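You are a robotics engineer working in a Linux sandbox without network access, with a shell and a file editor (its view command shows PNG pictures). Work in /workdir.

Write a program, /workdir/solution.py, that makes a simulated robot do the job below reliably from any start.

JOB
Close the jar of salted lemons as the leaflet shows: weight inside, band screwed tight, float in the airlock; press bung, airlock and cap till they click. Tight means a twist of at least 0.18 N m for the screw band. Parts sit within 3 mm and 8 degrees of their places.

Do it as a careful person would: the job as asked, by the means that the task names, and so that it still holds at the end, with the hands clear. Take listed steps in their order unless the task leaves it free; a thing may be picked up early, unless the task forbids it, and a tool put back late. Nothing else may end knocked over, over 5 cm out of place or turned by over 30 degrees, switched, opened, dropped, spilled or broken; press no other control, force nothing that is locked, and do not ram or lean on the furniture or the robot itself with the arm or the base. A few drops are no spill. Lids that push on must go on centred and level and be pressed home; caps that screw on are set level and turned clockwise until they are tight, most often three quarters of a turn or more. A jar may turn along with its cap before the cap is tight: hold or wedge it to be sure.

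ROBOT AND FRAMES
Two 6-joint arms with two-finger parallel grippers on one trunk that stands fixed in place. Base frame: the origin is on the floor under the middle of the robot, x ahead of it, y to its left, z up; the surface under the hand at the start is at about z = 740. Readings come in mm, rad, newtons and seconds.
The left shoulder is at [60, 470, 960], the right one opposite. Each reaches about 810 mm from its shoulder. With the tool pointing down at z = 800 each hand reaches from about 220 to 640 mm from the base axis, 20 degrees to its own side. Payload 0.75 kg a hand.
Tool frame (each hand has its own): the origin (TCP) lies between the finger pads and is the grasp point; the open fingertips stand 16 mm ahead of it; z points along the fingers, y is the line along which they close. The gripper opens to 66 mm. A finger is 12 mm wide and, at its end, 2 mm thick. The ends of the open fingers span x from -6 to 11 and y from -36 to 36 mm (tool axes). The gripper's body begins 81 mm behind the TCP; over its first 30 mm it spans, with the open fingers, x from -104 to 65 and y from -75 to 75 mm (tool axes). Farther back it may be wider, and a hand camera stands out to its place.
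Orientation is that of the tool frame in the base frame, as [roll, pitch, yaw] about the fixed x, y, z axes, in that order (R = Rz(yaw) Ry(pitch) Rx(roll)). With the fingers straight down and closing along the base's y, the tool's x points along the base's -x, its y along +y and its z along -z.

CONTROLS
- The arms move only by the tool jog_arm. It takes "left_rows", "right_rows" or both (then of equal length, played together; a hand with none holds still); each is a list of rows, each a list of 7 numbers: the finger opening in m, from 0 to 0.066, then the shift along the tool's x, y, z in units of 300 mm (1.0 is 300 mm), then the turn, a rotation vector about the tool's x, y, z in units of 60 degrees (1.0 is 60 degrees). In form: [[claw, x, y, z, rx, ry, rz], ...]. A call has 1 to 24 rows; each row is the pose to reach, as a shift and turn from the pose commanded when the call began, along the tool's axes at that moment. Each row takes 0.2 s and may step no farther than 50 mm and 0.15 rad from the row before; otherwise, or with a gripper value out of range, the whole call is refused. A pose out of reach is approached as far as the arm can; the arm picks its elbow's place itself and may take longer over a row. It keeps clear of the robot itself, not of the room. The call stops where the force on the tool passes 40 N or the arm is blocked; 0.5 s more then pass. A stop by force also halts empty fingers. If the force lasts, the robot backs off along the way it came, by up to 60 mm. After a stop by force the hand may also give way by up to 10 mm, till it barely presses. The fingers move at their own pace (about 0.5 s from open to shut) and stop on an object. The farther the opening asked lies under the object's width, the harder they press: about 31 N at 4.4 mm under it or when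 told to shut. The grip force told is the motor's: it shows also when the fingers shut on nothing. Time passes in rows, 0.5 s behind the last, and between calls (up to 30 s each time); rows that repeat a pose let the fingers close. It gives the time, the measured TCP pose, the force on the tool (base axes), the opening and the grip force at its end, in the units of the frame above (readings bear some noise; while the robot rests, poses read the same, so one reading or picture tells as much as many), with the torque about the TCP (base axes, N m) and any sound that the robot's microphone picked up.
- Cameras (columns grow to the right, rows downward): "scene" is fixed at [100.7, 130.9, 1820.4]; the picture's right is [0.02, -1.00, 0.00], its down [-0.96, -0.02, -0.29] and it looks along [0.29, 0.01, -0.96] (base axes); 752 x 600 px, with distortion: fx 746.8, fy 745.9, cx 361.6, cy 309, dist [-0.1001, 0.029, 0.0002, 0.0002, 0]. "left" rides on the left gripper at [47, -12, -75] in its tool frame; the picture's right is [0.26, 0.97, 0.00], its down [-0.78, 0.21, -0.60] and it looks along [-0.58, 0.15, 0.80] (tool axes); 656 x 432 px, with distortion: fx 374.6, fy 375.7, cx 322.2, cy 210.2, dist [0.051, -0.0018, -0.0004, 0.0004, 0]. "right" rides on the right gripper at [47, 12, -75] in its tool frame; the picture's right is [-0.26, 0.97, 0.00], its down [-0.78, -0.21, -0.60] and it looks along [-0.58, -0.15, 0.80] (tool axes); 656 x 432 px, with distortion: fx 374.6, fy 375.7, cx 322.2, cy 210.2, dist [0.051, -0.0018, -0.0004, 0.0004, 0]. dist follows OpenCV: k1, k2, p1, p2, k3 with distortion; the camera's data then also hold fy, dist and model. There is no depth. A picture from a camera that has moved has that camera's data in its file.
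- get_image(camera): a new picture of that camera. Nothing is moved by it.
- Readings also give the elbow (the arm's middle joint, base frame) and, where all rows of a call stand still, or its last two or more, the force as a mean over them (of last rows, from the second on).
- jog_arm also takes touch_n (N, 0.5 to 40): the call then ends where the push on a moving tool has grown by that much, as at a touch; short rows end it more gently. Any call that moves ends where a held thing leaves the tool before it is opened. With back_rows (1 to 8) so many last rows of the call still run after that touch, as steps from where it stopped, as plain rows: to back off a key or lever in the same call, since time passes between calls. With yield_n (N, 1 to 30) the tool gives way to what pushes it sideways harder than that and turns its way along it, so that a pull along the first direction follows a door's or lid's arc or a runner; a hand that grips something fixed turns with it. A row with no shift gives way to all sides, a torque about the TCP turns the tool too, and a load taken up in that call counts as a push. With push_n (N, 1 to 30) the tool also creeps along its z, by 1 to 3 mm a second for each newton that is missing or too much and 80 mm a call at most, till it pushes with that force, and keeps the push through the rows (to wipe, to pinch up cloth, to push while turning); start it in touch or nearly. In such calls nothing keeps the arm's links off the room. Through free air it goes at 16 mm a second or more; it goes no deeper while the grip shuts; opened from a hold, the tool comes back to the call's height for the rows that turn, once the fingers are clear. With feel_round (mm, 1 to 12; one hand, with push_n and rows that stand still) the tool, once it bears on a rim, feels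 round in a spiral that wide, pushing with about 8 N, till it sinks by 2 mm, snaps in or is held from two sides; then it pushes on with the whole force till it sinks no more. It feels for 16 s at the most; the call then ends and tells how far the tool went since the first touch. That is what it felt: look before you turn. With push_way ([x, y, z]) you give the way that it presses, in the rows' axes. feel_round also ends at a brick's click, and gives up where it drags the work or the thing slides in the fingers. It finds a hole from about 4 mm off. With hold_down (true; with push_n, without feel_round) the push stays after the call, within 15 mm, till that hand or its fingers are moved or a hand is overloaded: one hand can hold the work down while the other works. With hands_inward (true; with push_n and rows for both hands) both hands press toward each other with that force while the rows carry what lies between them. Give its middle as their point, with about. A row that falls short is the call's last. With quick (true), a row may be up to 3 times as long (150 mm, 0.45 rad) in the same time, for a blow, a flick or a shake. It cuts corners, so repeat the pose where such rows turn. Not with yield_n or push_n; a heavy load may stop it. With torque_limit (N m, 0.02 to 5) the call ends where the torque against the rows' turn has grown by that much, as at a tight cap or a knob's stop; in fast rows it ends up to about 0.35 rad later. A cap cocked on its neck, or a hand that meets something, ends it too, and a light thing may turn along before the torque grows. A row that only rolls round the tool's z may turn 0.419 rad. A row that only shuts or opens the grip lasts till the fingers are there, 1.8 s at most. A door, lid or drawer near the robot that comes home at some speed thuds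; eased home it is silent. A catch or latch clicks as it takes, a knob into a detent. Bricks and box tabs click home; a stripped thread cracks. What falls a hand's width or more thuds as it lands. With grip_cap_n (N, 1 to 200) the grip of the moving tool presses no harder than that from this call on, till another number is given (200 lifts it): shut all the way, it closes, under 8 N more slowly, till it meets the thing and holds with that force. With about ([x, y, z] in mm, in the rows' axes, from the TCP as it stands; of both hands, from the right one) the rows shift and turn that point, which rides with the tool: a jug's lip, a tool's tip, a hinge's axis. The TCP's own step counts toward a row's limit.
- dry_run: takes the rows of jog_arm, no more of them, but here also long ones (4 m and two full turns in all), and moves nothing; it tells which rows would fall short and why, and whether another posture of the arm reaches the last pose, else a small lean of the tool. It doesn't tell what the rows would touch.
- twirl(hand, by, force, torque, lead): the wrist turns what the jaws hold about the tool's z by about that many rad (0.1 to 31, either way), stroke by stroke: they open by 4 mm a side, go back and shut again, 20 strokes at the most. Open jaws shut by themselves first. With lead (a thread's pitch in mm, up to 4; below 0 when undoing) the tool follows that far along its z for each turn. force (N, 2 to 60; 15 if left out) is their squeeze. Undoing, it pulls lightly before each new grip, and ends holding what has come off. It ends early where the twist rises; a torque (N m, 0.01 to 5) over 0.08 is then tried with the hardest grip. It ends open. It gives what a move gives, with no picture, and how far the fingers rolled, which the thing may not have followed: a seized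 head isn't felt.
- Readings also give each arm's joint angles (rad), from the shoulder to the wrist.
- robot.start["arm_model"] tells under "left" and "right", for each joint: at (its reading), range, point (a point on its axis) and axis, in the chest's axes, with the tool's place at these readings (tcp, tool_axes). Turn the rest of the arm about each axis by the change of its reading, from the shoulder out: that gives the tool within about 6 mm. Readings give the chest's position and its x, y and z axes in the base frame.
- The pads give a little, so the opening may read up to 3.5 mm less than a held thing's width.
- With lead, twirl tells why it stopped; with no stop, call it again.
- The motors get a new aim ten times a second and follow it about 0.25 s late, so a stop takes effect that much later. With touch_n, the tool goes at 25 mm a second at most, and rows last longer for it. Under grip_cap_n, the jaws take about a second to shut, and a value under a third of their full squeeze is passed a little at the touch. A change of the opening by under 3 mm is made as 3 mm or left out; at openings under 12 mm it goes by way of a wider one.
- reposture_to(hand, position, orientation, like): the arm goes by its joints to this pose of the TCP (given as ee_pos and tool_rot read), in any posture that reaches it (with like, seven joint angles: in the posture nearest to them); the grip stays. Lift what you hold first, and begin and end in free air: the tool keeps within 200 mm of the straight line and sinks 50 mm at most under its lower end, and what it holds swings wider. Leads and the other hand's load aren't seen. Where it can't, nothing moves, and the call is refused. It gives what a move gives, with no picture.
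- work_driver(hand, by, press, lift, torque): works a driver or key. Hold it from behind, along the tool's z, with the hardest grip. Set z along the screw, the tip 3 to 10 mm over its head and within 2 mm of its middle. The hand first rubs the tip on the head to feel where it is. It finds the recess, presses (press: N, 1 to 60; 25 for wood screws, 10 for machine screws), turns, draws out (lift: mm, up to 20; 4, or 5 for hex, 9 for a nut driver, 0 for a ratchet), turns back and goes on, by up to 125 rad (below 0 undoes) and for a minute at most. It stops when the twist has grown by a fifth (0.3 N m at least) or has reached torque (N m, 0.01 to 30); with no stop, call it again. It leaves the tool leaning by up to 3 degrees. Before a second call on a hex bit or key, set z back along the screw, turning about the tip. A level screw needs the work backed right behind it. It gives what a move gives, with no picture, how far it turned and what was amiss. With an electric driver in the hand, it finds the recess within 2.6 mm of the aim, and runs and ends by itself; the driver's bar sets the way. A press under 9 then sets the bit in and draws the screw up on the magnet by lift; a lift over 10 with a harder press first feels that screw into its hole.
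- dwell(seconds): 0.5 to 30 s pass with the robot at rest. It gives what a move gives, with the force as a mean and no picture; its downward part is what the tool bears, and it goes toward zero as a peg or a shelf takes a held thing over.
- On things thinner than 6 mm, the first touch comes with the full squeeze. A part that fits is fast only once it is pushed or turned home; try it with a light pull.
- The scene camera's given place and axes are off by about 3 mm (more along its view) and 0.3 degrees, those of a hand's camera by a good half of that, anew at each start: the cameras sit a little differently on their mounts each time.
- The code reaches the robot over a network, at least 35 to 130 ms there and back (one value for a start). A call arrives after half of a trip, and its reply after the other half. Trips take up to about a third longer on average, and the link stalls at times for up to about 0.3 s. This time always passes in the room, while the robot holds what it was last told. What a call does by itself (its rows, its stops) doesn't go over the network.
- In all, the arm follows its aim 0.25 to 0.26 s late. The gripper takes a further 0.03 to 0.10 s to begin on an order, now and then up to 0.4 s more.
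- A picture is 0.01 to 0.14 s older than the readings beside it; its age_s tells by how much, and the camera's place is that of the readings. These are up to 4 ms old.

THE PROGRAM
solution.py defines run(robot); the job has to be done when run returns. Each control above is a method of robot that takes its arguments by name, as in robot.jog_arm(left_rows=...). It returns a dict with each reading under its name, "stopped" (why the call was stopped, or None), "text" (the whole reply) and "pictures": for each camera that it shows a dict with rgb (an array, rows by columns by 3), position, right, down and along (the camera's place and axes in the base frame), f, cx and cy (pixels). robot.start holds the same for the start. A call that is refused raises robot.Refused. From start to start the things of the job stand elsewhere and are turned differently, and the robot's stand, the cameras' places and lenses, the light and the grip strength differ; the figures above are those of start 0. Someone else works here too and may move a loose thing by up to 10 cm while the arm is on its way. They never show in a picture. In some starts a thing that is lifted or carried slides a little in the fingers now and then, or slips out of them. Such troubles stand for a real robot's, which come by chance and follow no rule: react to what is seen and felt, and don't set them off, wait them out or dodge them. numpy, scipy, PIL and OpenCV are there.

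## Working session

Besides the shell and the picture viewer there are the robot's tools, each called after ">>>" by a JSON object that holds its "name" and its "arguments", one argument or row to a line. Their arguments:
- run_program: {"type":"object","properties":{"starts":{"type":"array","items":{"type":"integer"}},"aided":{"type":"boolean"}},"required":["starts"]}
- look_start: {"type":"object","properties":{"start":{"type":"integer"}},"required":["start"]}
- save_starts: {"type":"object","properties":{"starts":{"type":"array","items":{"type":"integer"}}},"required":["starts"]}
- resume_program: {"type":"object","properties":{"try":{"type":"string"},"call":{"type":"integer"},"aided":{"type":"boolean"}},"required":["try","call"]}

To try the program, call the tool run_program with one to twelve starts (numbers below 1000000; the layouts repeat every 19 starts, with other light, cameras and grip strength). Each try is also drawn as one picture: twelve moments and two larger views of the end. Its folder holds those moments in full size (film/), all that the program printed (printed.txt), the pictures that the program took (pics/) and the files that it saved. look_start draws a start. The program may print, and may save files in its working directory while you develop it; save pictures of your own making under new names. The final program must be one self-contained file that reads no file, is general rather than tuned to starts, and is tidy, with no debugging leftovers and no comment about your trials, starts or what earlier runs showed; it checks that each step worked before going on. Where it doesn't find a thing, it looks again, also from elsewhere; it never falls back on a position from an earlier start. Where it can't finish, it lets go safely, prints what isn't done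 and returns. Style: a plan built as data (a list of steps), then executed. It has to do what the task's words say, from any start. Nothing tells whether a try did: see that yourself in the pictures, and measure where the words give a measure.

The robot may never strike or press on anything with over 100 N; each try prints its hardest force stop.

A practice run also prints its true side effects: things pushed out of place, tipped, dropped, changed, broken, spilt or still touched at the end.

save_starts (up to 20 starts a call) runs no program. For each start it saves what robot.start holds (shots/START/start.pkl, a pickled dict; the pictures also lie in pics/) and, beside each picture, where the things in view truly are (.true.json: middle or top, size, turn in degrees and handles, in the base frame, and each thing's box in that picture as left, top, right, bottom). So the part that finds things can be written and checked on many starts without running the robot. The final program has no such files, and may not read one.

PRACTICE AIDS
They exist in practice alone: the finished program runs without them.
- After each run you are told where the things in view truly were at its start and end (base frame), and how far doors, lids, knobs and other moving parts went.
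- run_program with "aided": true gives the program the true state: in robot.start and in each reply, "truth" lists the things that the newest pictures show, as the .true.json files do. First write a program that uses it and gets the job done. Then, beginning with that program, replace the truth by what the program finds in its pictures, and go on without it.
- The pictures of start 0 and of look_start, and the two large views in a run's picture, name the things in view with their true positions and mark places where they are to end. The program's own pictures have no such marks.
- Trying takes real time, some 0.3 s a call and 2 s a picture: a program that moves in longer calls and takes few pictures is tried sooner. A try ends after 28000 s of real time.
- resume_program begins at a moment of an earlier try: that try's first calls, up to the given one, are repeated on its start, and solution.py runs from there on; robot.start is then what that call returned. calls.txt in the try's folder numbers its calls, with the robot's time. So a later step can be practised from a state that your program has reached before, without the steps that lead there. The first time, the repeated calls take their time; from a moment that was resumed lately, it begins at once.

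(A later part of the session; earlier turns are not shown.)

```bash
mkdir -p /workdir/dev; cd /workdir; cat > dev/kin.py <<'EOF'
import numpy as np
from scipy.spatial.transform import Rotation as Ro

SIDE = {'left': 1.0, 'right': -1.0}
UPPER, BEND, FORE, HAND = float(np.hypot(60, 300)), float(np.arctan2(60, 300)), 300.0, 199.7
LO = np.array([-3.054, -1.815, 0.035, -3.054, -1.833, -3.054])
HI = np.array([3.054, 1.222, 3.107, 3.054, 2.199, 3.054])
def rv(v): return Ro.from_rotvec(v).as_matrix()
def vr(R): return Ro.from_matrix(R).as_rotvec()
def Rz(a): c, s = np.cos(a), np.sin(a); return np.array([[c, -s, 0], [s, c, 0], [0, 0, 1.]])
def Ry(a): c, s = np.cos(a), np.sin(a); return np.array([[c, 0, s], [0, 1, 0], [-s, 0, c]])
def Rx(a): c, s = np.cos(a), np.sin(a); return np.array([[1, 0, 0], [0, c, -s], [0, s, c]])
def T_(R, p):
    T = np.eye(4); T[:3, :3] = R; T[:3, 3] = p; return T
def inv(T): return T_(T[:3, :3].T, -T[:3, :3].T @ T[:3, 3])
def shoulder(h): return np.array([60., 470. * SIDE[h], 960.])
def chain(h, q):
    m = -SIDE[h]
    R1 = Rz(m * q[0]); p0 = shoulder(h)
    p1 = p0 + R1 @ Ry(q[1] + BEND) @ [0, 0, UPPER]
    R3 = R1 @ Ry(q[1] + q[2])
    p2 = p1 + R3[:, 2] * FORE
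    R4 = R3 @ Rz(m * q[3]); R5 = R4 @ Ry(q[4]); R6 = R5 @ Rz(m * q[5])
    p3 = p2 + R6[:, 2] * HAND
    axes = np.array([[0, 0, m], R1[:, 1], R1[:, 1], m * R3[:, 2], R4[:, 1], m * R5[:, 2]])
    pts = np.array([p0, p0, p1, p2, p2, p2])
    return T_(R6, p3), axes, pts
def fk(h, q): return chain(h, q)[0]
def jac(h, q):
    T, a, p = chain(h, q)
    return np.vstack([np.cross(a, T[:3, 3] - p).T, a.T])
def wrap(a): return (a + np.pi) % (2 * np.pi) - np.pi
def ik(h, T, near=None):
    m = -SIDE[h]
    w = T[:3, 3] - HAND * T[:3, 2] - shoulder(h)
    az = np.arctan2(w[1], w[0]); r = np.hypot(w[0], w[1]); d = np.hypot(r, w[2])
    c = (d * d - UPPER ** 2 - FORE ** 2) / (2 * UPPER * FORE)
    if abs(c) > 1: return None
    e = np.arccos(c)
    a = np.arctan2(r, w[2]) - np.arctan2(FORE * np.sin(e), UPPER + FORE * np.cos(e))
    q1, q2 = a - BEND, e + BEND
    M = (Rz(az) @ Ry(q1 + q2)).T @ T[:3, :3]
    b = np.arccos(np.clip(M[2, 2], -1, 1)); a4 = np.arctan2(M[1, 2], M[0, 2]); a6 = np.arctan2(M[2, 1], -M[2, 0])
    s = [np.array([m * az, q1, q2, m * a4, b, m * a6]), np.array([m * az, q1, q2, wrap(m * a4 + np.pi), -b, wrap(m * a6 + np.pi)])]
    if near is None: return min(s, key=lambda q: abs(q[3]))
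    s = [near + wrap(q - near) for q in s]
    return min(s, key=lambda q: np.abs(q - near).sum())
def read_pose(r, h): return T_(Ro.from_euler('xyz', r[h + '_tool_rot']).as_matrix(), r[h + '_ee_pos'])
def read_q(r, h): return np.delete(np.array(r[h + '_joint angles']), 2)
def tool_R(az, lean, roll=0.0):
    """fingers point down, leaning outward by lean toward azimuth az"""
    return Rz(az) @ Ry(np.pi - lean) @ Rz(roll)
EOF
cat > dev/mv.py <<'EOF'
import numpy as np, pickle
from kin import *
class Bot:
    def __init__(s, robot):
        s.robot = robot; s.r = robot.start; s.log = []
        s.cmd = {h: read_pose(s.r, h) for h in SIDE}; s.grip = {h: 66. for h in SIDE}
    def note(s, kind, h, r, **k):
        s.log.append(dict(kind=kind, h=h, cmd=s.cmd[h].copy(), r={a: b for a, b in r.items() if a != 'text'}, **k))
    def jump(s, h, T):
        q = ik(h, T)
        s.r = s.robot.reposture_to(hand=h, position=[float(x) for x in T[:3, 3]], orientation=[float(x) for x in Ro.from_matrix(T[:3, :3]).as_euler('xyz')], like=[float(x) for x in np.insert(q, 2, 0)])
        s.cmd[h] = T.copy(); s.note('jump', h, s.r); return s.r
    def line(s, h, T, step=30., ang=0.12, hold=0, grip=None, **kw):
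        if grip is not None: s.grip[h] = grip
        D = inv(s.cmd[h]) @ T; v = vr(D[:3, :3])
        n = int(max(1, np.ceil(np.linalg.norm(D[:3, 3]) / step), np.ceil(np.linalg.norm(v) / ang)))
        if n + hold > 24:
            f = 20 / n
            s.line(h, s.cmd[h] @ T_(rv(v * f), D[:3, 3] * f), step, ang, **kw)
            return s.line(h, T, step, ang, hold, **kw)
        rows = [[s.grip[h] / 1000] + [float(x) for x in np.r_[D[:3, 3] / 300, v / (np.pi / 3)] * min(1, (i + 1) / n)] for i in range(n + hold)]
        s.r = s.robot.jog_arm(**{h + '_rows': rows}, **kw)
        s.cmd[h] = T.copy(); s.note('line', h, s.r, n=n, hold=hold)
        if s.r['stopped']: print('STOPPED', s.r['stopped'])
        return s.r
    def pic(s, cam, h=None, **k):
        r = s.robot.get_image(camera=cam)
        s.note('pic', h or (cam if cam != 'scene' else 'left'), r, cam=cam, last={a: b for a, b in s.r.items() if a not in ('text', 'pictures', 'truth')}, **k)
        return r['pictures'][cam]
    def save(s, name='log.pkl'): pickle.dump(s.log, open(name, 'wb'))
EOF
cat > solution.py <<'EOF'
import sys; sys.path.insert(0, '/workdir/dev')
from mv import *
def run(robot):
    b = Bot(robot); rng = np.random.default_rng(1)
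    th = {t['name']: t for t in robot.start['truth']}
    park = {h: T_(tool_R(-SIDE[h]*0.1, 0.3), [380, 400*SIDE[h], 1020]) for h in SIDE}
    for h in SIDE: b.jump(h, park[h])
    b.pic('scene')
    for h in SIDE:
        n = 0
        while n < 22:
            p = np.array([rng.uniform(200, 430), SIDE[h]*rng.uniform(-80, 300), rng.uniform(950, 1000)])
            d = p - shoulder(h); az = np.arctan2(d[1], d[0])
            lean = rng.uniform(-0.1, 0.7)
            tgt = np.array([420, 30, 0]) - p
            R = tool_R(az + rng.uniform(-.5, .5), lean)
            best = max(np.arange(-2.6, 2.6, 0.1), key=lambda ro: (R @ Rz(ro) @ np.array([-0.58, 0.15*SIDE[h], 0.8])) @ (np.array([420, 30, 740]) - p))
            T = T_(R @ Rz(best + rng.uniform(-.3, .3)), p); q = ik(h, T)
            if q is None or q[2] < 0.45 or abs(q[4]) < 0.3 or np.any(q < LO + .2) or np.any(q > HI - .2): continue
            try: b.jump(h, T)
            except robot.Refused as e: print('refused', e); continue
            n += 1
            b.pic(h)
            for k in range(3):
                T2 = b.cmd[h] @ T_(rv(rng.normal(size=3) * 0.03), rng.normal(size=3) * 8)
                b.line(h, T2, step=10, hold=2)
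            b.pic(h)
        b.jump(h, park[h])
    b.save()
EOF
python3 - <<'EOF'
import sys; sys.path.insert(0,'/workdir/dev')
from kin import *
import pickle
for s in range(4):
    r=pickle.load(open(f'/workdir/shots/{s}/start.pkl','rb'))
    for h in SIDE:
        T=read_pose(r,h); q=read_q(r,h); D=inv(T)@fk(h,q)
        print(h,np.round(D[:3,3],2),np.round(vr(D[:3,:3]),4),np.round(ik(h,T)-q,4))
        p=r['pictures'][h]; C=T_(np.c_[p['right'],p['down'],p['along']],p['position']); print('   ',np.round((inv(T)@C)[:3].T.ravel(),3), p['f'],p['cx'],p['cy'],p['dist'])
EOF
```

```text
left [-0.24 -0.49  0.42] [-0.0002  0.0024  0.0014] [ 0.0002 -0.003   0.0027 -0.0014 -0.0015  0.0015]
    [  0.255   0.967  -0.     -0.776   0.205  -0.596  -0.577   0.153   0.803
  47.33  -12.98  -75.072] 374.6 322.2 210.2 [ 0.051  -0.0018 -0.0004  0.0004  0.    ]
right [-0.26 -0.34  0.24] [0.0013 0.0005 0.0007] [ 0.0008 -0.0003 -0.0003  0.0002 -0.0007  0.0002]
    [-2.5600e-01  9.6700e-01 -1.0000e-03 -7.7500e-01 -2.0600e-01 -5.9700e-01
 -5.7700e-01 -1.5200e-01  8.0200e-01  4.6524e+01  1.2103e+01 -7.4582e+01] 374.6 322.2 210.2 [ 0.051  -0.0018 -0.0004  0.0004  0.    ]
left [ 0.18 -0.68  0.63] [-0.0019  0.0017  0.0023] [-0.0011 -0.0037  0.0036 -0.0002 -0.0025  0.0012]
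    [ 2.5700e-01  9.6600e-01 -1.0000e-03 -7.7600e-01  2.0500e-01 -5.9600e-01
 -5.7600e-01  1.5400e-01  8.0300e-01  4.6399e+01 -1.2550e+01 -7.4717e+01] 374.6 322.2 210.2 [ 0.051  -0.0018 -0.0004  0.0004  0.    ]
right [-0.01  0.47  0.28] [ 0.0004  0.0003 -0.0014] [-0.0008 -0.0015  0.001   0.0001 -0.      0.0006]
    [ -0.255   0.967   0.     -0.776  -0.204  -0.597  -0.577  -0.152   0.803
  47.517  13.185 -74.019] 374.6 322.2 210.2 [ 0.051  -0.0018 -0.0004  0.0004  0.    ]
left [-0.35 -0.66  0.28] [0.0002 0.0016 0.0014] [-0.     -0.0032  0.0034 -0.0013 -0.0013  0.0013]
    [ 2.5500e-01  9.6700e-01 -2.0000e-03 -7.7700e-01  2.0400e-01 -5.9600e-01
 -5.7600e-01  1.5300e-01  8.0300e-01  4.7280e+01 -1.1956e+01 -7.4856e+01] 374.6 322.2 210.2 [ 0.051  -0.0018 -0.0004  0.0004  0.    ]
right [-0.31 -0.4  -0.22] [ 0.0003  0.0002 -0.0003] [ 0.0011  0.0001  0.0006  0.     -0.001   0.0015]
    [-2.5700e-01  9.6600e-01 -1.0000e-03 -7.7600e-01 -2.0700e-01 -5.9500e-01
 -5.7600e-01 -1.5200e-01  8.0300e-01  4.7486e+01  1.1879e+01 -7.4384e+01] 374.6 322.2 210.2 [ 0.051  -0.0018 -0.0004  0.0004  0.    ]
left [-0.27 -0.58  0.03] [0.0007 0.0017 0.0027] [ 0.0005 -0.0027  0.0035 -0.0018 -0.0014  0.0029]
    [  0.255   0.967   0.     -0.777   0.205  -0.595  -0.575   0.152   0.804
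  46.552 -12.282 -74.718] 374.6 322.2 210.2 [ 0.051  -0.0018 -0.0004  0.0004  0.    ]
right [-0.55  0.13 -0.08] [0.0008 0.0013 0.0005] [ 0.0011 -0.0028  0.0043 -0.0005 -0.0029  0.0006]
    [-2.5600e-01  9.6700e-01  2.0000e-03 -7.7700e-01 -2.0500e-01 -5.9500e-01
 -5.7500e-01 -1.5400e-01  8.0400e-01  4.7472e+01  1.3319e+01 -7.4846e+01] 374.6 322.2 210.2 [ 0.051  -0.0018 -0.0004  0.0004  0.    ]
```

>>> {"name": "run_program", "arguments": {
  "starts": [16],
  "aided": true
}}

```text
start 16: the program ran to its end; ended at 278 s after 269 calls; force stops 0; side effects: none; picture: runs/003_start16/film.png
truly, at the start (base frame, mm): lemon jar middle [410.0, 60.0, 807.0], turned -90.0 degrees; brown weight middle [285.0, 270.0, 751.0], turned 34.0 degrees; white jar lid middle [393.0, -53.0, 750.0], turned 171.0 degrees; orange float middle [330.0, 69.0, 756.0], turned -176.0 degrees; screw band middle [383.0, -136.0, 749.0], turned 176.0 degrees; red bung middle [473.0, 142.0, 750.0], turned -12.0 degrees; airlock cup middle [388.0, 189.0, 756.0], turned -9.0 degrees; green airlock cap middle [342.0, -254.0, 746.0], turned 48.0 degrees; airlock drainer middle [430.0, 280.0, 754.0], turned -90.0 degrees; leaflet middle [610.0, -5.0, 873.0], turned -90.0 degrees; salt mill middle [640.0, 370.0, 830.0], turned -90.0 degrees; pot of basil middle [595.0, -500.0, 865.0], turned -70.0 degrees
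truly, at the end (base frame, mm): lemon jar middle [410.0, 60.0, 807.0], turned -90.0 degrees; brown weight middle [285.0, 270.0, 751.0], turned 34.0 degrees; white jar lid middle [393.0, -53.0, 750.0], turned 171.0 degrees; orange float middle [330.0, 69.0, 756.0], turned -176.0 degrees; screw band middle [383.0, -136.0, 749.0], turned 176.0 degrees; red bung middle [473.0, 142.0, 750.0], turned -12.0 degrees; airlock cup middle [388.0, 189.0, 756.0], turned -9.0 degrees; green airlock cap middle [342.0, -254.0, 746.0], turned 48.0 degrees; airlock drainer middle [430.0, 280.0, 754.0], turned -90.0 degrees; pot of basil middle [595.0, -500.0, 865.0], turned -70.0 degrees; salt mill middle [640.0, 370.0, 830.0], turned -90.0 degrees
truly, parts that move: green pizza box lid flap turns from 90 (shut) to 0 (open) degrees: 0 at the start, 0 to 0 on the way, 0 at the end
```

```bash
cd /workdir; cat > dev/an1.py <<'EOF'
import sys; sys.path.insert(0,'/workdir/dev')
from kin import *
import pickle
np.set_printoptions(precision=3,suppress=True,linewidth=200)
L=pickle.load(open(sys.argv[1]+'/log.pkl','rb'))
prev={}
for e in L[:70]:
    if e['kind']=='pic': continue
    h=e['h']; r=e['r']; q=read_q(r,h); qc=ik(h,e['cmd'],q); T=read_pose(r,h); q2=ik(h,T,q)
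    if h in prev and e['kind']=='line': print(h[0],'dcmd',np.round(1000*(qc-prev[h][0])),'dq',np.round(1000*(q-prev[h][1])),'err',np.round(1000*(qc-q)),'pos',np.round(e['cmd'][:3,3]-T[:3,3],1))
    else: print('jump',q,np.round(1000*(qc-q)),np.round(e['cmd'][:3,3]-T[:3,3],1))
    prev[h]=(qc,q)
EOF
python3 dev/an1.py runs/003_start16; python3 -c "
import cv2,glob,numpy as np
f=sorted(glob.glob('/workdir/runs/003_start16/pics/*.png'))
f=f[4::15][:6]
im=[cv2.imread(x) for x in f]
cv2.imwrite('/workdir/tmp/a.png',np.vstack([np.hstack(im[i:i+2]) for i in (0,2,4)]))"
```

```text
jump [ 0.243 -0.262  2.032 -0.042  1.1    0.154] [ -2. -21.   3.  -5.  -7.   2.] [-0.2  1.3  5.8]
jump [ 0.243 -0.26   2.028 -0.04   1.103  0.157] [ -2. -23.   7.  -7. -10.  -1.] [-0.2 -2.   5.8]
jump [ 0.518 -0.387  2.473  0.405  0.475 -1.765] [  0. -15.   2.  12.  -8.  -8.] [ 0.5 -0.8  4.7]
l dcmd [ 12.  11.  10. -29. -43.  21.] dq [ 11.  -2.  16. -16. -49.   9.] err [ 1. -2. -3. -1. -2.  5.] pos [ 1.5 -0.8  2.2]
l dcmd [-27. -14.  18.  61. -15. -63.] dq [-16.  -2.  14.  39. -14. -35.] err [-10. -14.   1.  21.  -3. -23.] pos [2. 1. 5.]
l dcmd [  5.  42. -22.  51. -40. -47.] dq [ -2.  31.  -9.  52. -40. -50.] err [ -2.  -4. -12.  20.  -3. -20.] pos [ 4.9 -2.2  7. ]
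jump [ 0.63   0.269  1.522  0.045  1.253 -1.649] [  1.  -3. -21.  -0.   8.  -2.] [ 2.9 -2.8  7.5]
l dcmd [ 38.  54. -70. -71.  10.  93.] dq [ 37.  56. -72. -73.  16.  83.] err [  2.  -5. -19.   1.   2.   7.] pos [ 2.8 -3.6  8. ]
l dcmd [-10.   6. -45.  18.  58.  35.] dq [ -4.  14. -57.  16.  63.  37.] err [ -3. -13.  -7.   3.  -4.   5.] pos [ 2.5 -0.8  7.7]
l dcmd [  1. -11.  19.   1. -28.  29.] dq [ -2.   0.   7.   2. -23.  32.] err [  0. -24.   5.   2.  -9.   2.] pos [ 0.5 -0.2  9.3]
jump [ 0.784 -0.454  2.372  0.326  0.785 -0.23 ] [  4. -15.   1.  -1.  -4.   9.] [-0.5 -0.9  4.5]
l dcmd [  4. -35.  -5. -41.  60.  72.] dq [  3. -40.   2. -35.  53.  64.] err [ 5. -9. -6. -7.  3. 17.] pos [-0.2 -0.8  4.4]
l dcmd [ 52.  24. -32. -43.  -5.  67.] dq [ 49.  14. -21. -43.   0.  72.] err [  8.   1. -17.  -7.  -2.  13.] pos [ 1.9 -4.4  6.2]
l dcmd [  6.  66. -41. -18. -20. -10.] dq [  7.  66. -40. -21. -18.  -5.] err [  7.   1. -18.  -3.  -4.   8.] pos [ 2.4 -5.   6.4]
jump [ 0.838  0.702  0.806  0.017  1.733 -0.78 ] [  1. -10. -14.  -3.   3.  -1.] [ 1.1 -1.4  8.2]
l dcmd [  0. -44.  32. -30. -22.   9.] dq [  0.  -7.   6. -31.  -7.   7.] err [  2. -46.  12.  -2. -12.   1.] pos [-1.   0.2 19.3]
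l dcmd [ 23.  11.  -6. -44. -10.  -3.] dq [ 24.   0.   5. -40. -23.  -2.] err [  1. -35.   2.  -6.   1.  -0.] pos [ 0.   1.  17.5]
l dcmd [ 6. 21. -7. -8. 15. -2.] dq [  5.   0.   2. -12.  16.  -2.] err [  2. -15.  -8.  -2.   0.  -0.] pos [ 0.2 -1.8  8.9]
jump [ 1.133 -0.23   2.227 -0.148  0.698  0.836] [  4. -19.   2.  -2.  -2.   6.] [-1.  -1.1  6.4]
l dcmd [  6. -51.  46.  20. -16. -31.] dq [ 12. -51.  45.   8. -10. -16.] err [ -2. -18.   3.  10.  -9.  -9.] pos [-0.5 -1.1  6.1]
l dcmd [-17.  37. -67.  24.  98. -32.] dq [-14.  21. -50.  28.  89. -31.] err [ -5.  -3. -14.   6.  -0.  -9.] pos [ 2.4 -3.5  6.3]
l dcmd [-39. -25.  -4.  53.  10. -75.] dq [-35. -11.  -4.  58.  10. -80.] err [ -9. -17. -14.   1.  -0.  -5.] pos [ 4.5 -2.4 11.3]
jump [ 0.696 -0.087  1.955  0.01   1.1   -0.777] [ -3.  -4. -16.   2.   3.  -6.] [ 3.7 -1.8  6. ]
l dcmd [ 21. -26.  25.   1. -47.   2.] dq [ 14.  -6.   3.   2. -34.  -7.] err [  3. -25.   6.   1. -10.   3.] pos [-0.9 -1.5  8.2]
l dcmd [  6. -13.   9.  21.   7. -13.] dq [  4. -17.  14.  23.  -3. -12.] err [  5. -21.   0.  -1.   0.   3.] pos [-1.4 -1.   7.6]
l dcmd [  6.  30. -42. -26.  -7.  52.] dq [  9.  14. -28. -25.  -7.  51.] err [  2.  -5. -14.  -1.   0.   4.] pos [ 2.8 -3.6  7.5]
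jump [ 0.784 -0.213  2.239 -0.031  0.627 -0.731] [  2. -20.   2.   1.  -9.  -3.] [ 0.2 -1.   6.6]
l dcmd [  75.   -5.   -4. -135.   15.  192.] dq [  73.   -3.    0. -128.    5.  183.] err [  4. -22.  -1.  -6.   1.   5.] pos [-0.1 -1.   8.3]
l dcmd [ -7.  51. -52. 108.  -2. -98.] dq [  0.  33. -40.  96.   0. -93.] err [ -3.  -3. -14.   6.  -1.   0.] pos [ 3.3 -3.1  6.4]
l dcmd [-34.  37.  21.  38. -78. -67.] dq [-30.  38.  11.  32. -75. -52.] err [ -7.  -5.  -4.  13.  -4. -15.] pos [ 2.7 -0.5  3.1]
jump [0.908 0.438 1.255 0.026 1.262 1.361] [  2.  -5. -19.   1.   7.   3.] [ 1.1 -3.2  8.6]
l dcmd [ 14.  32. -39. -54.  -8.   5.] dq [ 14.  37. -51. -45.   3.   6.] err [  3. -10.  -7.  -7.  -4.   2.] pos [ 1.6 -2.4  7.9]
l dcmd [ -36.  -87.  182.   34. -130.  -52.] dq [ -34.  -63.  173.   31. -129.  -51.] err [  0. -34.   1.  -4.  -5.   1.] pos [ 1.2 -0.2 16.7]
l dcmd [-13.  19. -47. -31.  55.  -3.] dq [-10.   0. -28. -33.  47.  -2.] err [ -3. -15. -17.  -2.   3.  -0.] pos [ 3.8 -2.2 13.6]
jump [1.033 0.426 1.286 0.    1.443 0.49 ] [  2.  -6. -15.   1.   6.  -5.] [ 1.2 -2.5  7.5]
l dcmd [-22. -69.  79.  12.   2.   9.] dq [-15. -42.  63.  10.   9.   2.] err [ -5. -33.   1.   3.  -1.   2.] pos [ 1.6  1.2 14.2]
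l dcmd [-40. -12.  -7.   1.  -4. -39.] dq [-44. -14.   2.   0.  -5. -40.] err [ -1. -31.  -8.   4.  -0.   3.] pos [ 1.1 -1.2 16.1]
l dcmd [  7.  25. -43.  -1.  35.  27.] dq [  3.   2. -35.   0.  31.  24.] err [  3.  -7. -16.   2.   4.   6.] pos [ 0.6 -3.3  7.8]
jump [ 0.976  0.777  0.742 -0.014  1.7    0.759] [  1.  -5. -20.  -6.   8.   6.] [ 1.6 -1.7  8.1]
l dcmd [  4. -65. 107. -13. -77.  27.] dq [  1. -28.  82. -16. -61.  23.] err [  5. -42.   4.  -3.  -8.   9.] pos [-0.4 -1.7 20.7]
l dcmd [ -10.   92. -185.  -36.  144.  -27.] dq [  -5.   57. -166.  -36.  131.  -16.] err [ -0.  -7. -15.  -2.   5.  -2.] pos [ 1.8 -1.   8.2]
l dcmd [ 24.  81. -98. -21.  44.  23.] dq [  23.   91. -113.  -20.   50.   16.] err [  1. -17.   1.  -3.  -1.   6.] pos [ 0.4 -0.3  9. ]
jump [ 0.862  0.176  1.772 -0.065  0.991 -0.456] [ -5. -33.   5.   5.  -8.  -2.] [ 1.7  0.4 12.4]
l dcmd [  6. -27.  18.  -7.  16.  31.] dq [  0. -29.  20.  -5.   7.  27.] err [  1. -31.   3.   3.   1.   2.] pos [-0.6 -0.3 11.7]
l dcmd [  1.   7. -66.  -2.  72.   5.] dq [  2.  -2. -48.   0.  68.   8.] err [ -0. -22. -15.   1.   5.  -1.] pos [ 2.2 -2.6 13.7]
l dcmd [ 14.   4.  22. -38. -36.  76.] dq [ 12.   0.   1. -33. -26.  68.] err [  2. -17.   6.  -4.  -5.   7.] pos [-0.   0.1  6. ]
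jump [ 1.175  0.012  2.002 -0.082  0.754  1.368] [  5. -24.   2.  -1.  -4.   6.] [-1.2 -1.1  9.3]
```

View /workdir/tmp/a.png

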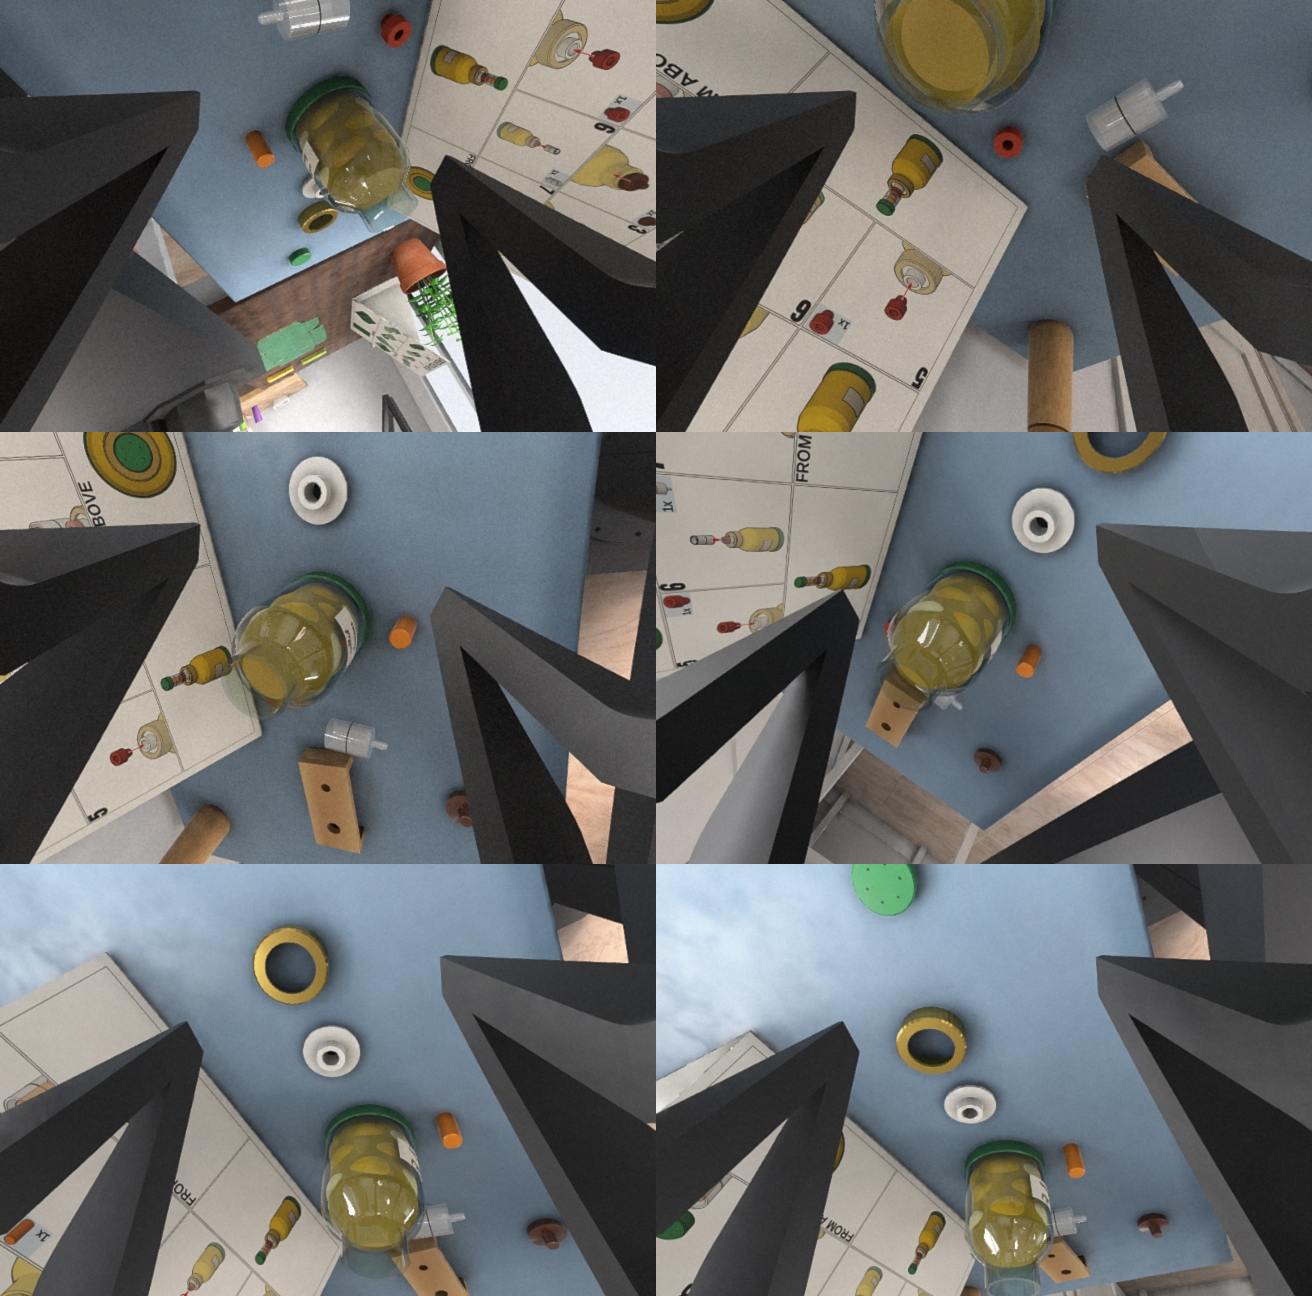

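```bash
cd /workdir; cat > dev/an2.py <<'EOF'
import sys; sys.path.insert(0,'/workdir/dev')
from kin import *
import pickle,cv2
from scipy.optimize import least_squares
np.set_printoptions(precision=2,suppress=True,linewidth=200)
PROF={'brown weight':[(20,0),(20,7),(7,23)],'white jar lid':[(20,0),(25.5,4),(25.5,7),(12,20)],'orange float':[(9,0),(9,33)],'screw band':[(29.5,0),(29.5,18)],'red bung':[(6,0),(11.3,10),(11.3,21)],'green airlock cap':[(19.5,0),(19.5,13)],'lemon jar':[(47,0),(47,12),(45,90),(25,135)]}
a=np.linspace(0,2*np.pi,48)
def campose(p): return T_(np.c_[p['right'],p['down'],p['along']],p['position'])
def proj(p,C,X):
    Y=(X-C[:3,3])@C[:3,:3]; x=Y[:,0]/Y[:,2]; y=Y[:,1]/Y[:,2]; r2=x*x+y*y; k=p['dist']; g=1+k[0]*r2+k[1]*r2*r2
    return np.c_[p['f']*(x*g+2*k[2]*x*y+k[3]*(r2+2*x*x))+p['cx'],p['fy']*(y*g+k[2]*(r2+2*y*y)+2*k[3]*x*y)+p['cy']]
def boxfit(p,truth):
    C=campose(p); U,_,V=np.linalg.svd(C[:3,:3]); C[:3,:3]=U@V; obs=[]
    for t in truth:
        if t['name'] in PROF and 'box' in t and t['box'][0]>0 and t['box'][1]>0 and t['box'][2]<655 and t['box'][3]<431 and t['tilt']==0:
            X=np.vstack([np.c_[r*np.cos(a),r*np.sin(a),0*a+z] for r,z in PROF[t['name']]])+[t['centre'][0],t['centre'][1],t['foot_top_z'][0]]
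            obs.append((X,np.array(t['box'],float),t['name']))
    if len(obs)<3: return None
    def res(x):
        D=C@T_(rv(x[:3]),x[3:]); o=[]
        for X,b,n in obs:
            u=proj(p,D,X); o.append(np.r_[u.min(0),u.max(0)]-b)
        return np.concatenate(o)
    s=least_squares(res,np.zeros(6),x_scale=[.01]*3+[1]*3,loss='soft_l1')
    return C,C@T_(rv(s.x[:3]),s.x[3:]),s.fun,[o[2] for o in obs],res(np.zeros(6))
if __name__=='__main__':
  L=pickle.load(open(sys.argv[1]+'/log.pkl','rb'))
  for e in L:
    if e['kind']!='pic' or e['cam']=='scene': continue
    h=e['cam']; p=e['r']['pictures'][h]
    f=boxfit(p,e['r']['truth'])
    if f is None: continue
    C,D,res,n,r0=f
    T=read_pose(e['last'],h); Tt=D@inv(C)@T
    print(h[0],read_q(e['last'],h),'n',len(n),'rms0 %.1f rms %.2f'%(r0.std(),res.std()),'rot(tool)',np.degrees(vr((inv(T)@Tt)[:3,:3])),'rot(base)',np.degrees(vr((Tt@inv(T))[:3,:3])),'tcp',Tt[:3,3]-T[:3,3])
EOF
python3 dev/an2.py runs/003_start16
```

```text
(no output)
```

```bash
cd /workdir; python3 -c "
import pickle
L=pickle.load(open('runs/003_start16/log.pkl','rb'))
e=[e for e in L if e['kind']=='pic'][3]
print(e['r']['truth'][:3]); print(e['r']['pictures'][e['cam']].keys()); print(e['r']['taken'])
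"; ls runs/003_start16/pics | head; cat runs/003_start16/pics/0*_left.json | tail -c 300
```

```text
[{'name': 'lemon jar', 'centre': [410.0, 60.0, 807.0], 'size': [94.0, 94.0, 135.0], 'yaw': -90.0, 'tilt': 0, 'foot_top_z': [740.0, 875.0]}, {'name': 'brown weight', 'centre': [285.0, 270.0, 751.0], 'size': [40.0, 40.0, 23.0], 'yaw': 34.0, 'tilt': 0, 'foot_top_z': [740.0, 763.0]}, {'name': 'white jar lid', 'centre': [393.0, -53.0, 750.0], 'size': [51.0, 51.0, 20.0], 'yaw': 171.0, 'tilt': 0, 'foot_top_z': [740.0, 760.0]}]
dict_keys(['position', 'right', 'down', 'along', 'f', 'cx', 'cy', 'fy', 'dist', 'model', 'age_s', 'rgb'])

000_left.json
000_left.png
000_right.json
000_right.png
000_scene.json
000_scene.png
003_scene.json
003_scene.png
005_left.json
005_left.png
 "radial", "age_s": 0.109}{"position": [162.1, -61.1, 1019.3], "right": [-0.3521, 0.9303, -0.103], "down": [0.7275, 0.3412, 0.5953], "along": [0.5889, 0.1347, -0.7969], "f": 374.6, "cx": 322.2, "cy": 210.2, "fy": 375.7, "dist": [0.051, -0.0018, -0.0004, 0.0004, 0], "model": "radial", "age_s": 0.108}
```

```bash
cd /workdir; cat > solution.py <<'EOF'
import sys; sys.path.insert(0, '/workdir/dev')
from mv import *
def run(robot):
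    b = Bot(robot)
    th = {t['name']: t for t in robot.start['truth']}
    park = {h: T_(tool_R(-SIDE[h]*0.1, 0.3), [380, 400*SIDE[h], 1020]) for h in SIDE}
    for h in SIDE: b.jump(h, park[h])
    b.pic('scene')
    for name, h in (('brown weight','left'),('airlock cup','left'),('red bung','left'),('orange float','left'),('lemon jar','left'),('white jar lid','right'),('screw band','right'),('green airlock cap','right')):
        t = th[name]; p = np.array(t['centre']); p[2] = t['foot_top_z'][1]
        d = p - shoulder(h); az = np.arctan2(d[1], d[0])
        if name == 'orange float': az = -1.3
        for lean, up, back in ((0.0, 35, 0), (0.35, 28, 0), (0.65, 28, 0)):
            T = T_(tool_R(az, lean), p + [0, 0, up + 8])
            if lean == 0:
                hi = T.copy(); hi[2, 3] = 960; hi[:2,3] -= 0.05*d[:2]; b.jump(h, hi)
            b.line(h, T, hold=2); b.pic(h, name=name)
        hi = T.copy(); hi[2, 3] = 960; b.line(h, hi)
        if name in ('lemon jar', 'green airlock cap'): b.jump(h, park[h])
    for h in SIDE:
        for w in (66, 50, 35, 20, 10, 0):
            b.line(h, b.cmd[h], grip=w, hold=4); b.pic(h, name='fingers'); print(h, w, b.r[h+'_gripper_width'], b.r[h+'_gripper_force'])
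    b.save()
EOF
```

```text
(no output)
```

>>> {"name": "run_program", "arguments": {
  "starts": [16],
  "aided": true
}}

```text
start 16: the program ran to its end; ended at 101 s after 93 calls; force stops 1, the hardest at 40 N; side effects: none; picture: runs/004_start16/film.png
truly, at the start (base frame, mm): lemon jar middle [410.0, 60.0, 807.0], turned -90.0 degrees; brown weight middle [285.0, 270.0, 751.0], turned 34.0 degrees; white jar lid middle [393.0, -53.0, 750.0], turned 171.0 degrees; orange float middle [330.0, 69.0, 756.0], turned -176.0 degrees; screw band middle [383.0, -136.0, 749.0], turned 176.0 degrees; red bung middle [473.0, 142.0, 750.0], turned -12.0 degrees; airlock cup middle [388.0, 189.0, 756.0], turned -9.0 degrees; green airlock cap middle [342.0, -254.0, 746.0], turned 48.0 degrees; airlock drainer middle [430.0, 280.0, 754.0], turned -90.0 degrees; leaflet middle [610.0, -5.0, 873.0], turned -90.0 degrees; salt mill middle [640.0, 370.0, 830.0], turned -90.0 degrees; pot of basil middle [595.0, -500.0, 865.0], turned -70.0 degrees
truly, at the end (base frame, mm): lemon jar middle [410.0, 59.0, 807.0], turned -90.0 degrees; brown weight middle [285.0, 270.0, 751.0], turned 34.0 degrees; white jar lid middle [393.0, -53.0, 750.0], turned 171.0 degrees; orange float middle [381.0, 143.0, 756.0], turned -177.0 degrees; screw band middle [383.0, -136.0, 749.0], turned 176.0 degrees; red bung middle [473.0, 142.0, 750.0], turned -12.0 degrees; airlock cup middle [388.0, 189.0, 756.0], turned -9.0 degrees; green airlock cap middle [342.0, -254.0, 746.0], turned 48.0 degrees; airlock drainer middle [430.0, 280.0, 754.0], turned -90.0 degrees; pot of basil middle [595.0, -500.0, 865.0], turned -70.0 degrees; salt mill middle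 [640.0, 370.0, 830.0], turned -90.0 degrees
STOPPED stopped in row 7 (left hand): the force on the tool passed its limit at 40 N (the readings are from after the stop); the commanded pose is now the measured one
left 66 65.9 0.0
left 50 49.9 0.0
left 35 35.1 0.1
left 20 19.9 0.1
left 10 10.1 0.1
left 0 0.0 25.9
right 66 65.9 0.1
right 50 49.9 0.1
right 35 35.1 0.2
right 20 19.9 0.1
right 10 10.1 0.0
right 0 0.0 25.7
```

```bash
cd /workdir; cat > dev/sheet.py <<'EOF'
import cv2,numpy as np
def sheet(ims,cols,name,scale=1.0):
    ims=[cv2.resize(i,None,fx=scale,fy=scale,interpolation=cv2.INTER_AREA if scale<1 else cv2.INTER_CUBIC) if scale!=1 else i for i in ims]
    H=max(i.shape[0] for i in ims); W=max(i.shape[1] for i in ims)
    ims=[np.pad(i,((0,H-i.shape[0]),(0,W-i.shape[1]),(0,0))) for i in ims]
    while len(ims)%cols: ims.append(ims[0]*0)
    cv2.imwrite(name,np.vstack([np.hstack(ims[i:i+cols]) for i in range(0,len(ims),cols)])[:,:,::-1])
EOF
python3 -c "
import sys; sys.path.insert(0,'dev')
import pickle
from sheet import *
L=pickle.load(open('runs/004_start16/log.pkl','rb'))
P=[e for e in L if e['kind']=='pic' and e['cam']!='scene']
for i,e in enumerate(L):
    if e['r'].get('stopped'): print(i,e['cmd'][:3,3],e['r']['left_ee_pos'],e['r']['left_ft_force'])
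for i,e in enumerate(P[:24]): print(i,e['name'],[t['centre'] for t in e['r']['truth'] if 'float' in t['name']],end=';')
ims=[e['r']['pictures'][e['cam']]['rgb'][:300,130:530] for e in P]
sheet(ims[:12],3,'tmp/a.png',1.15); sheet(ims[12:24],3,'tmp/b.png',1.15)
"
```

```text
28 [330.  69. 816.] [325.5, 69.8, 826.3] [4.0, -6.7, -4.4]
0 brown weight [[330.0, 69.0, 756.0]];1 brown weight [[330.0, 69.0, 756.0]];2 brown weight [[330.0, 69.0, 756.0]];3 airlock cup [[330.0, 69.0, 756.0]];4 airlock cup [[330.0, 69.0, 756.0]];5 airlock cup [[330.0, 69.0, 756.0]];6 red bung [[330.0, 69.0, 756.0]];7 red bung [[330.0, 69.0, 756.0]];8 red bung [[330.0, 69.0, 756.0]];9 orange float [[330.0, 69.0, 756.0]];10 orange float [[330.0, 69.0, 756.0]];11 orange float [[381.0, 143.0, 756.0]];12 lemon jar [[381.0, 143.0, 756.0]];13 lemon jar [[381.0, 143.0, 756.0]];14 lemon jar [[381.0, 143.0, 756.0]];15 white jar lid [[381.0, 143.0, 756.0]];16 white jar lid [[381.0, 143.0, 756.0]];17 white jar lid [[381.0, 143.0, 756.0]];18 screw band [[381.0, 143.0, 756.0]];19 screw band [[381.0, 143.0, 756.0]];20 screw band [[381.0, 143.0, 756.0]];21 green airlock cap [[381.0, 143.0, 756.0]];22 green airlock cap [[381.0, 143.0, 756.0]];23 green airlock cap [[381.0, 143.0, 756.0]];
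```

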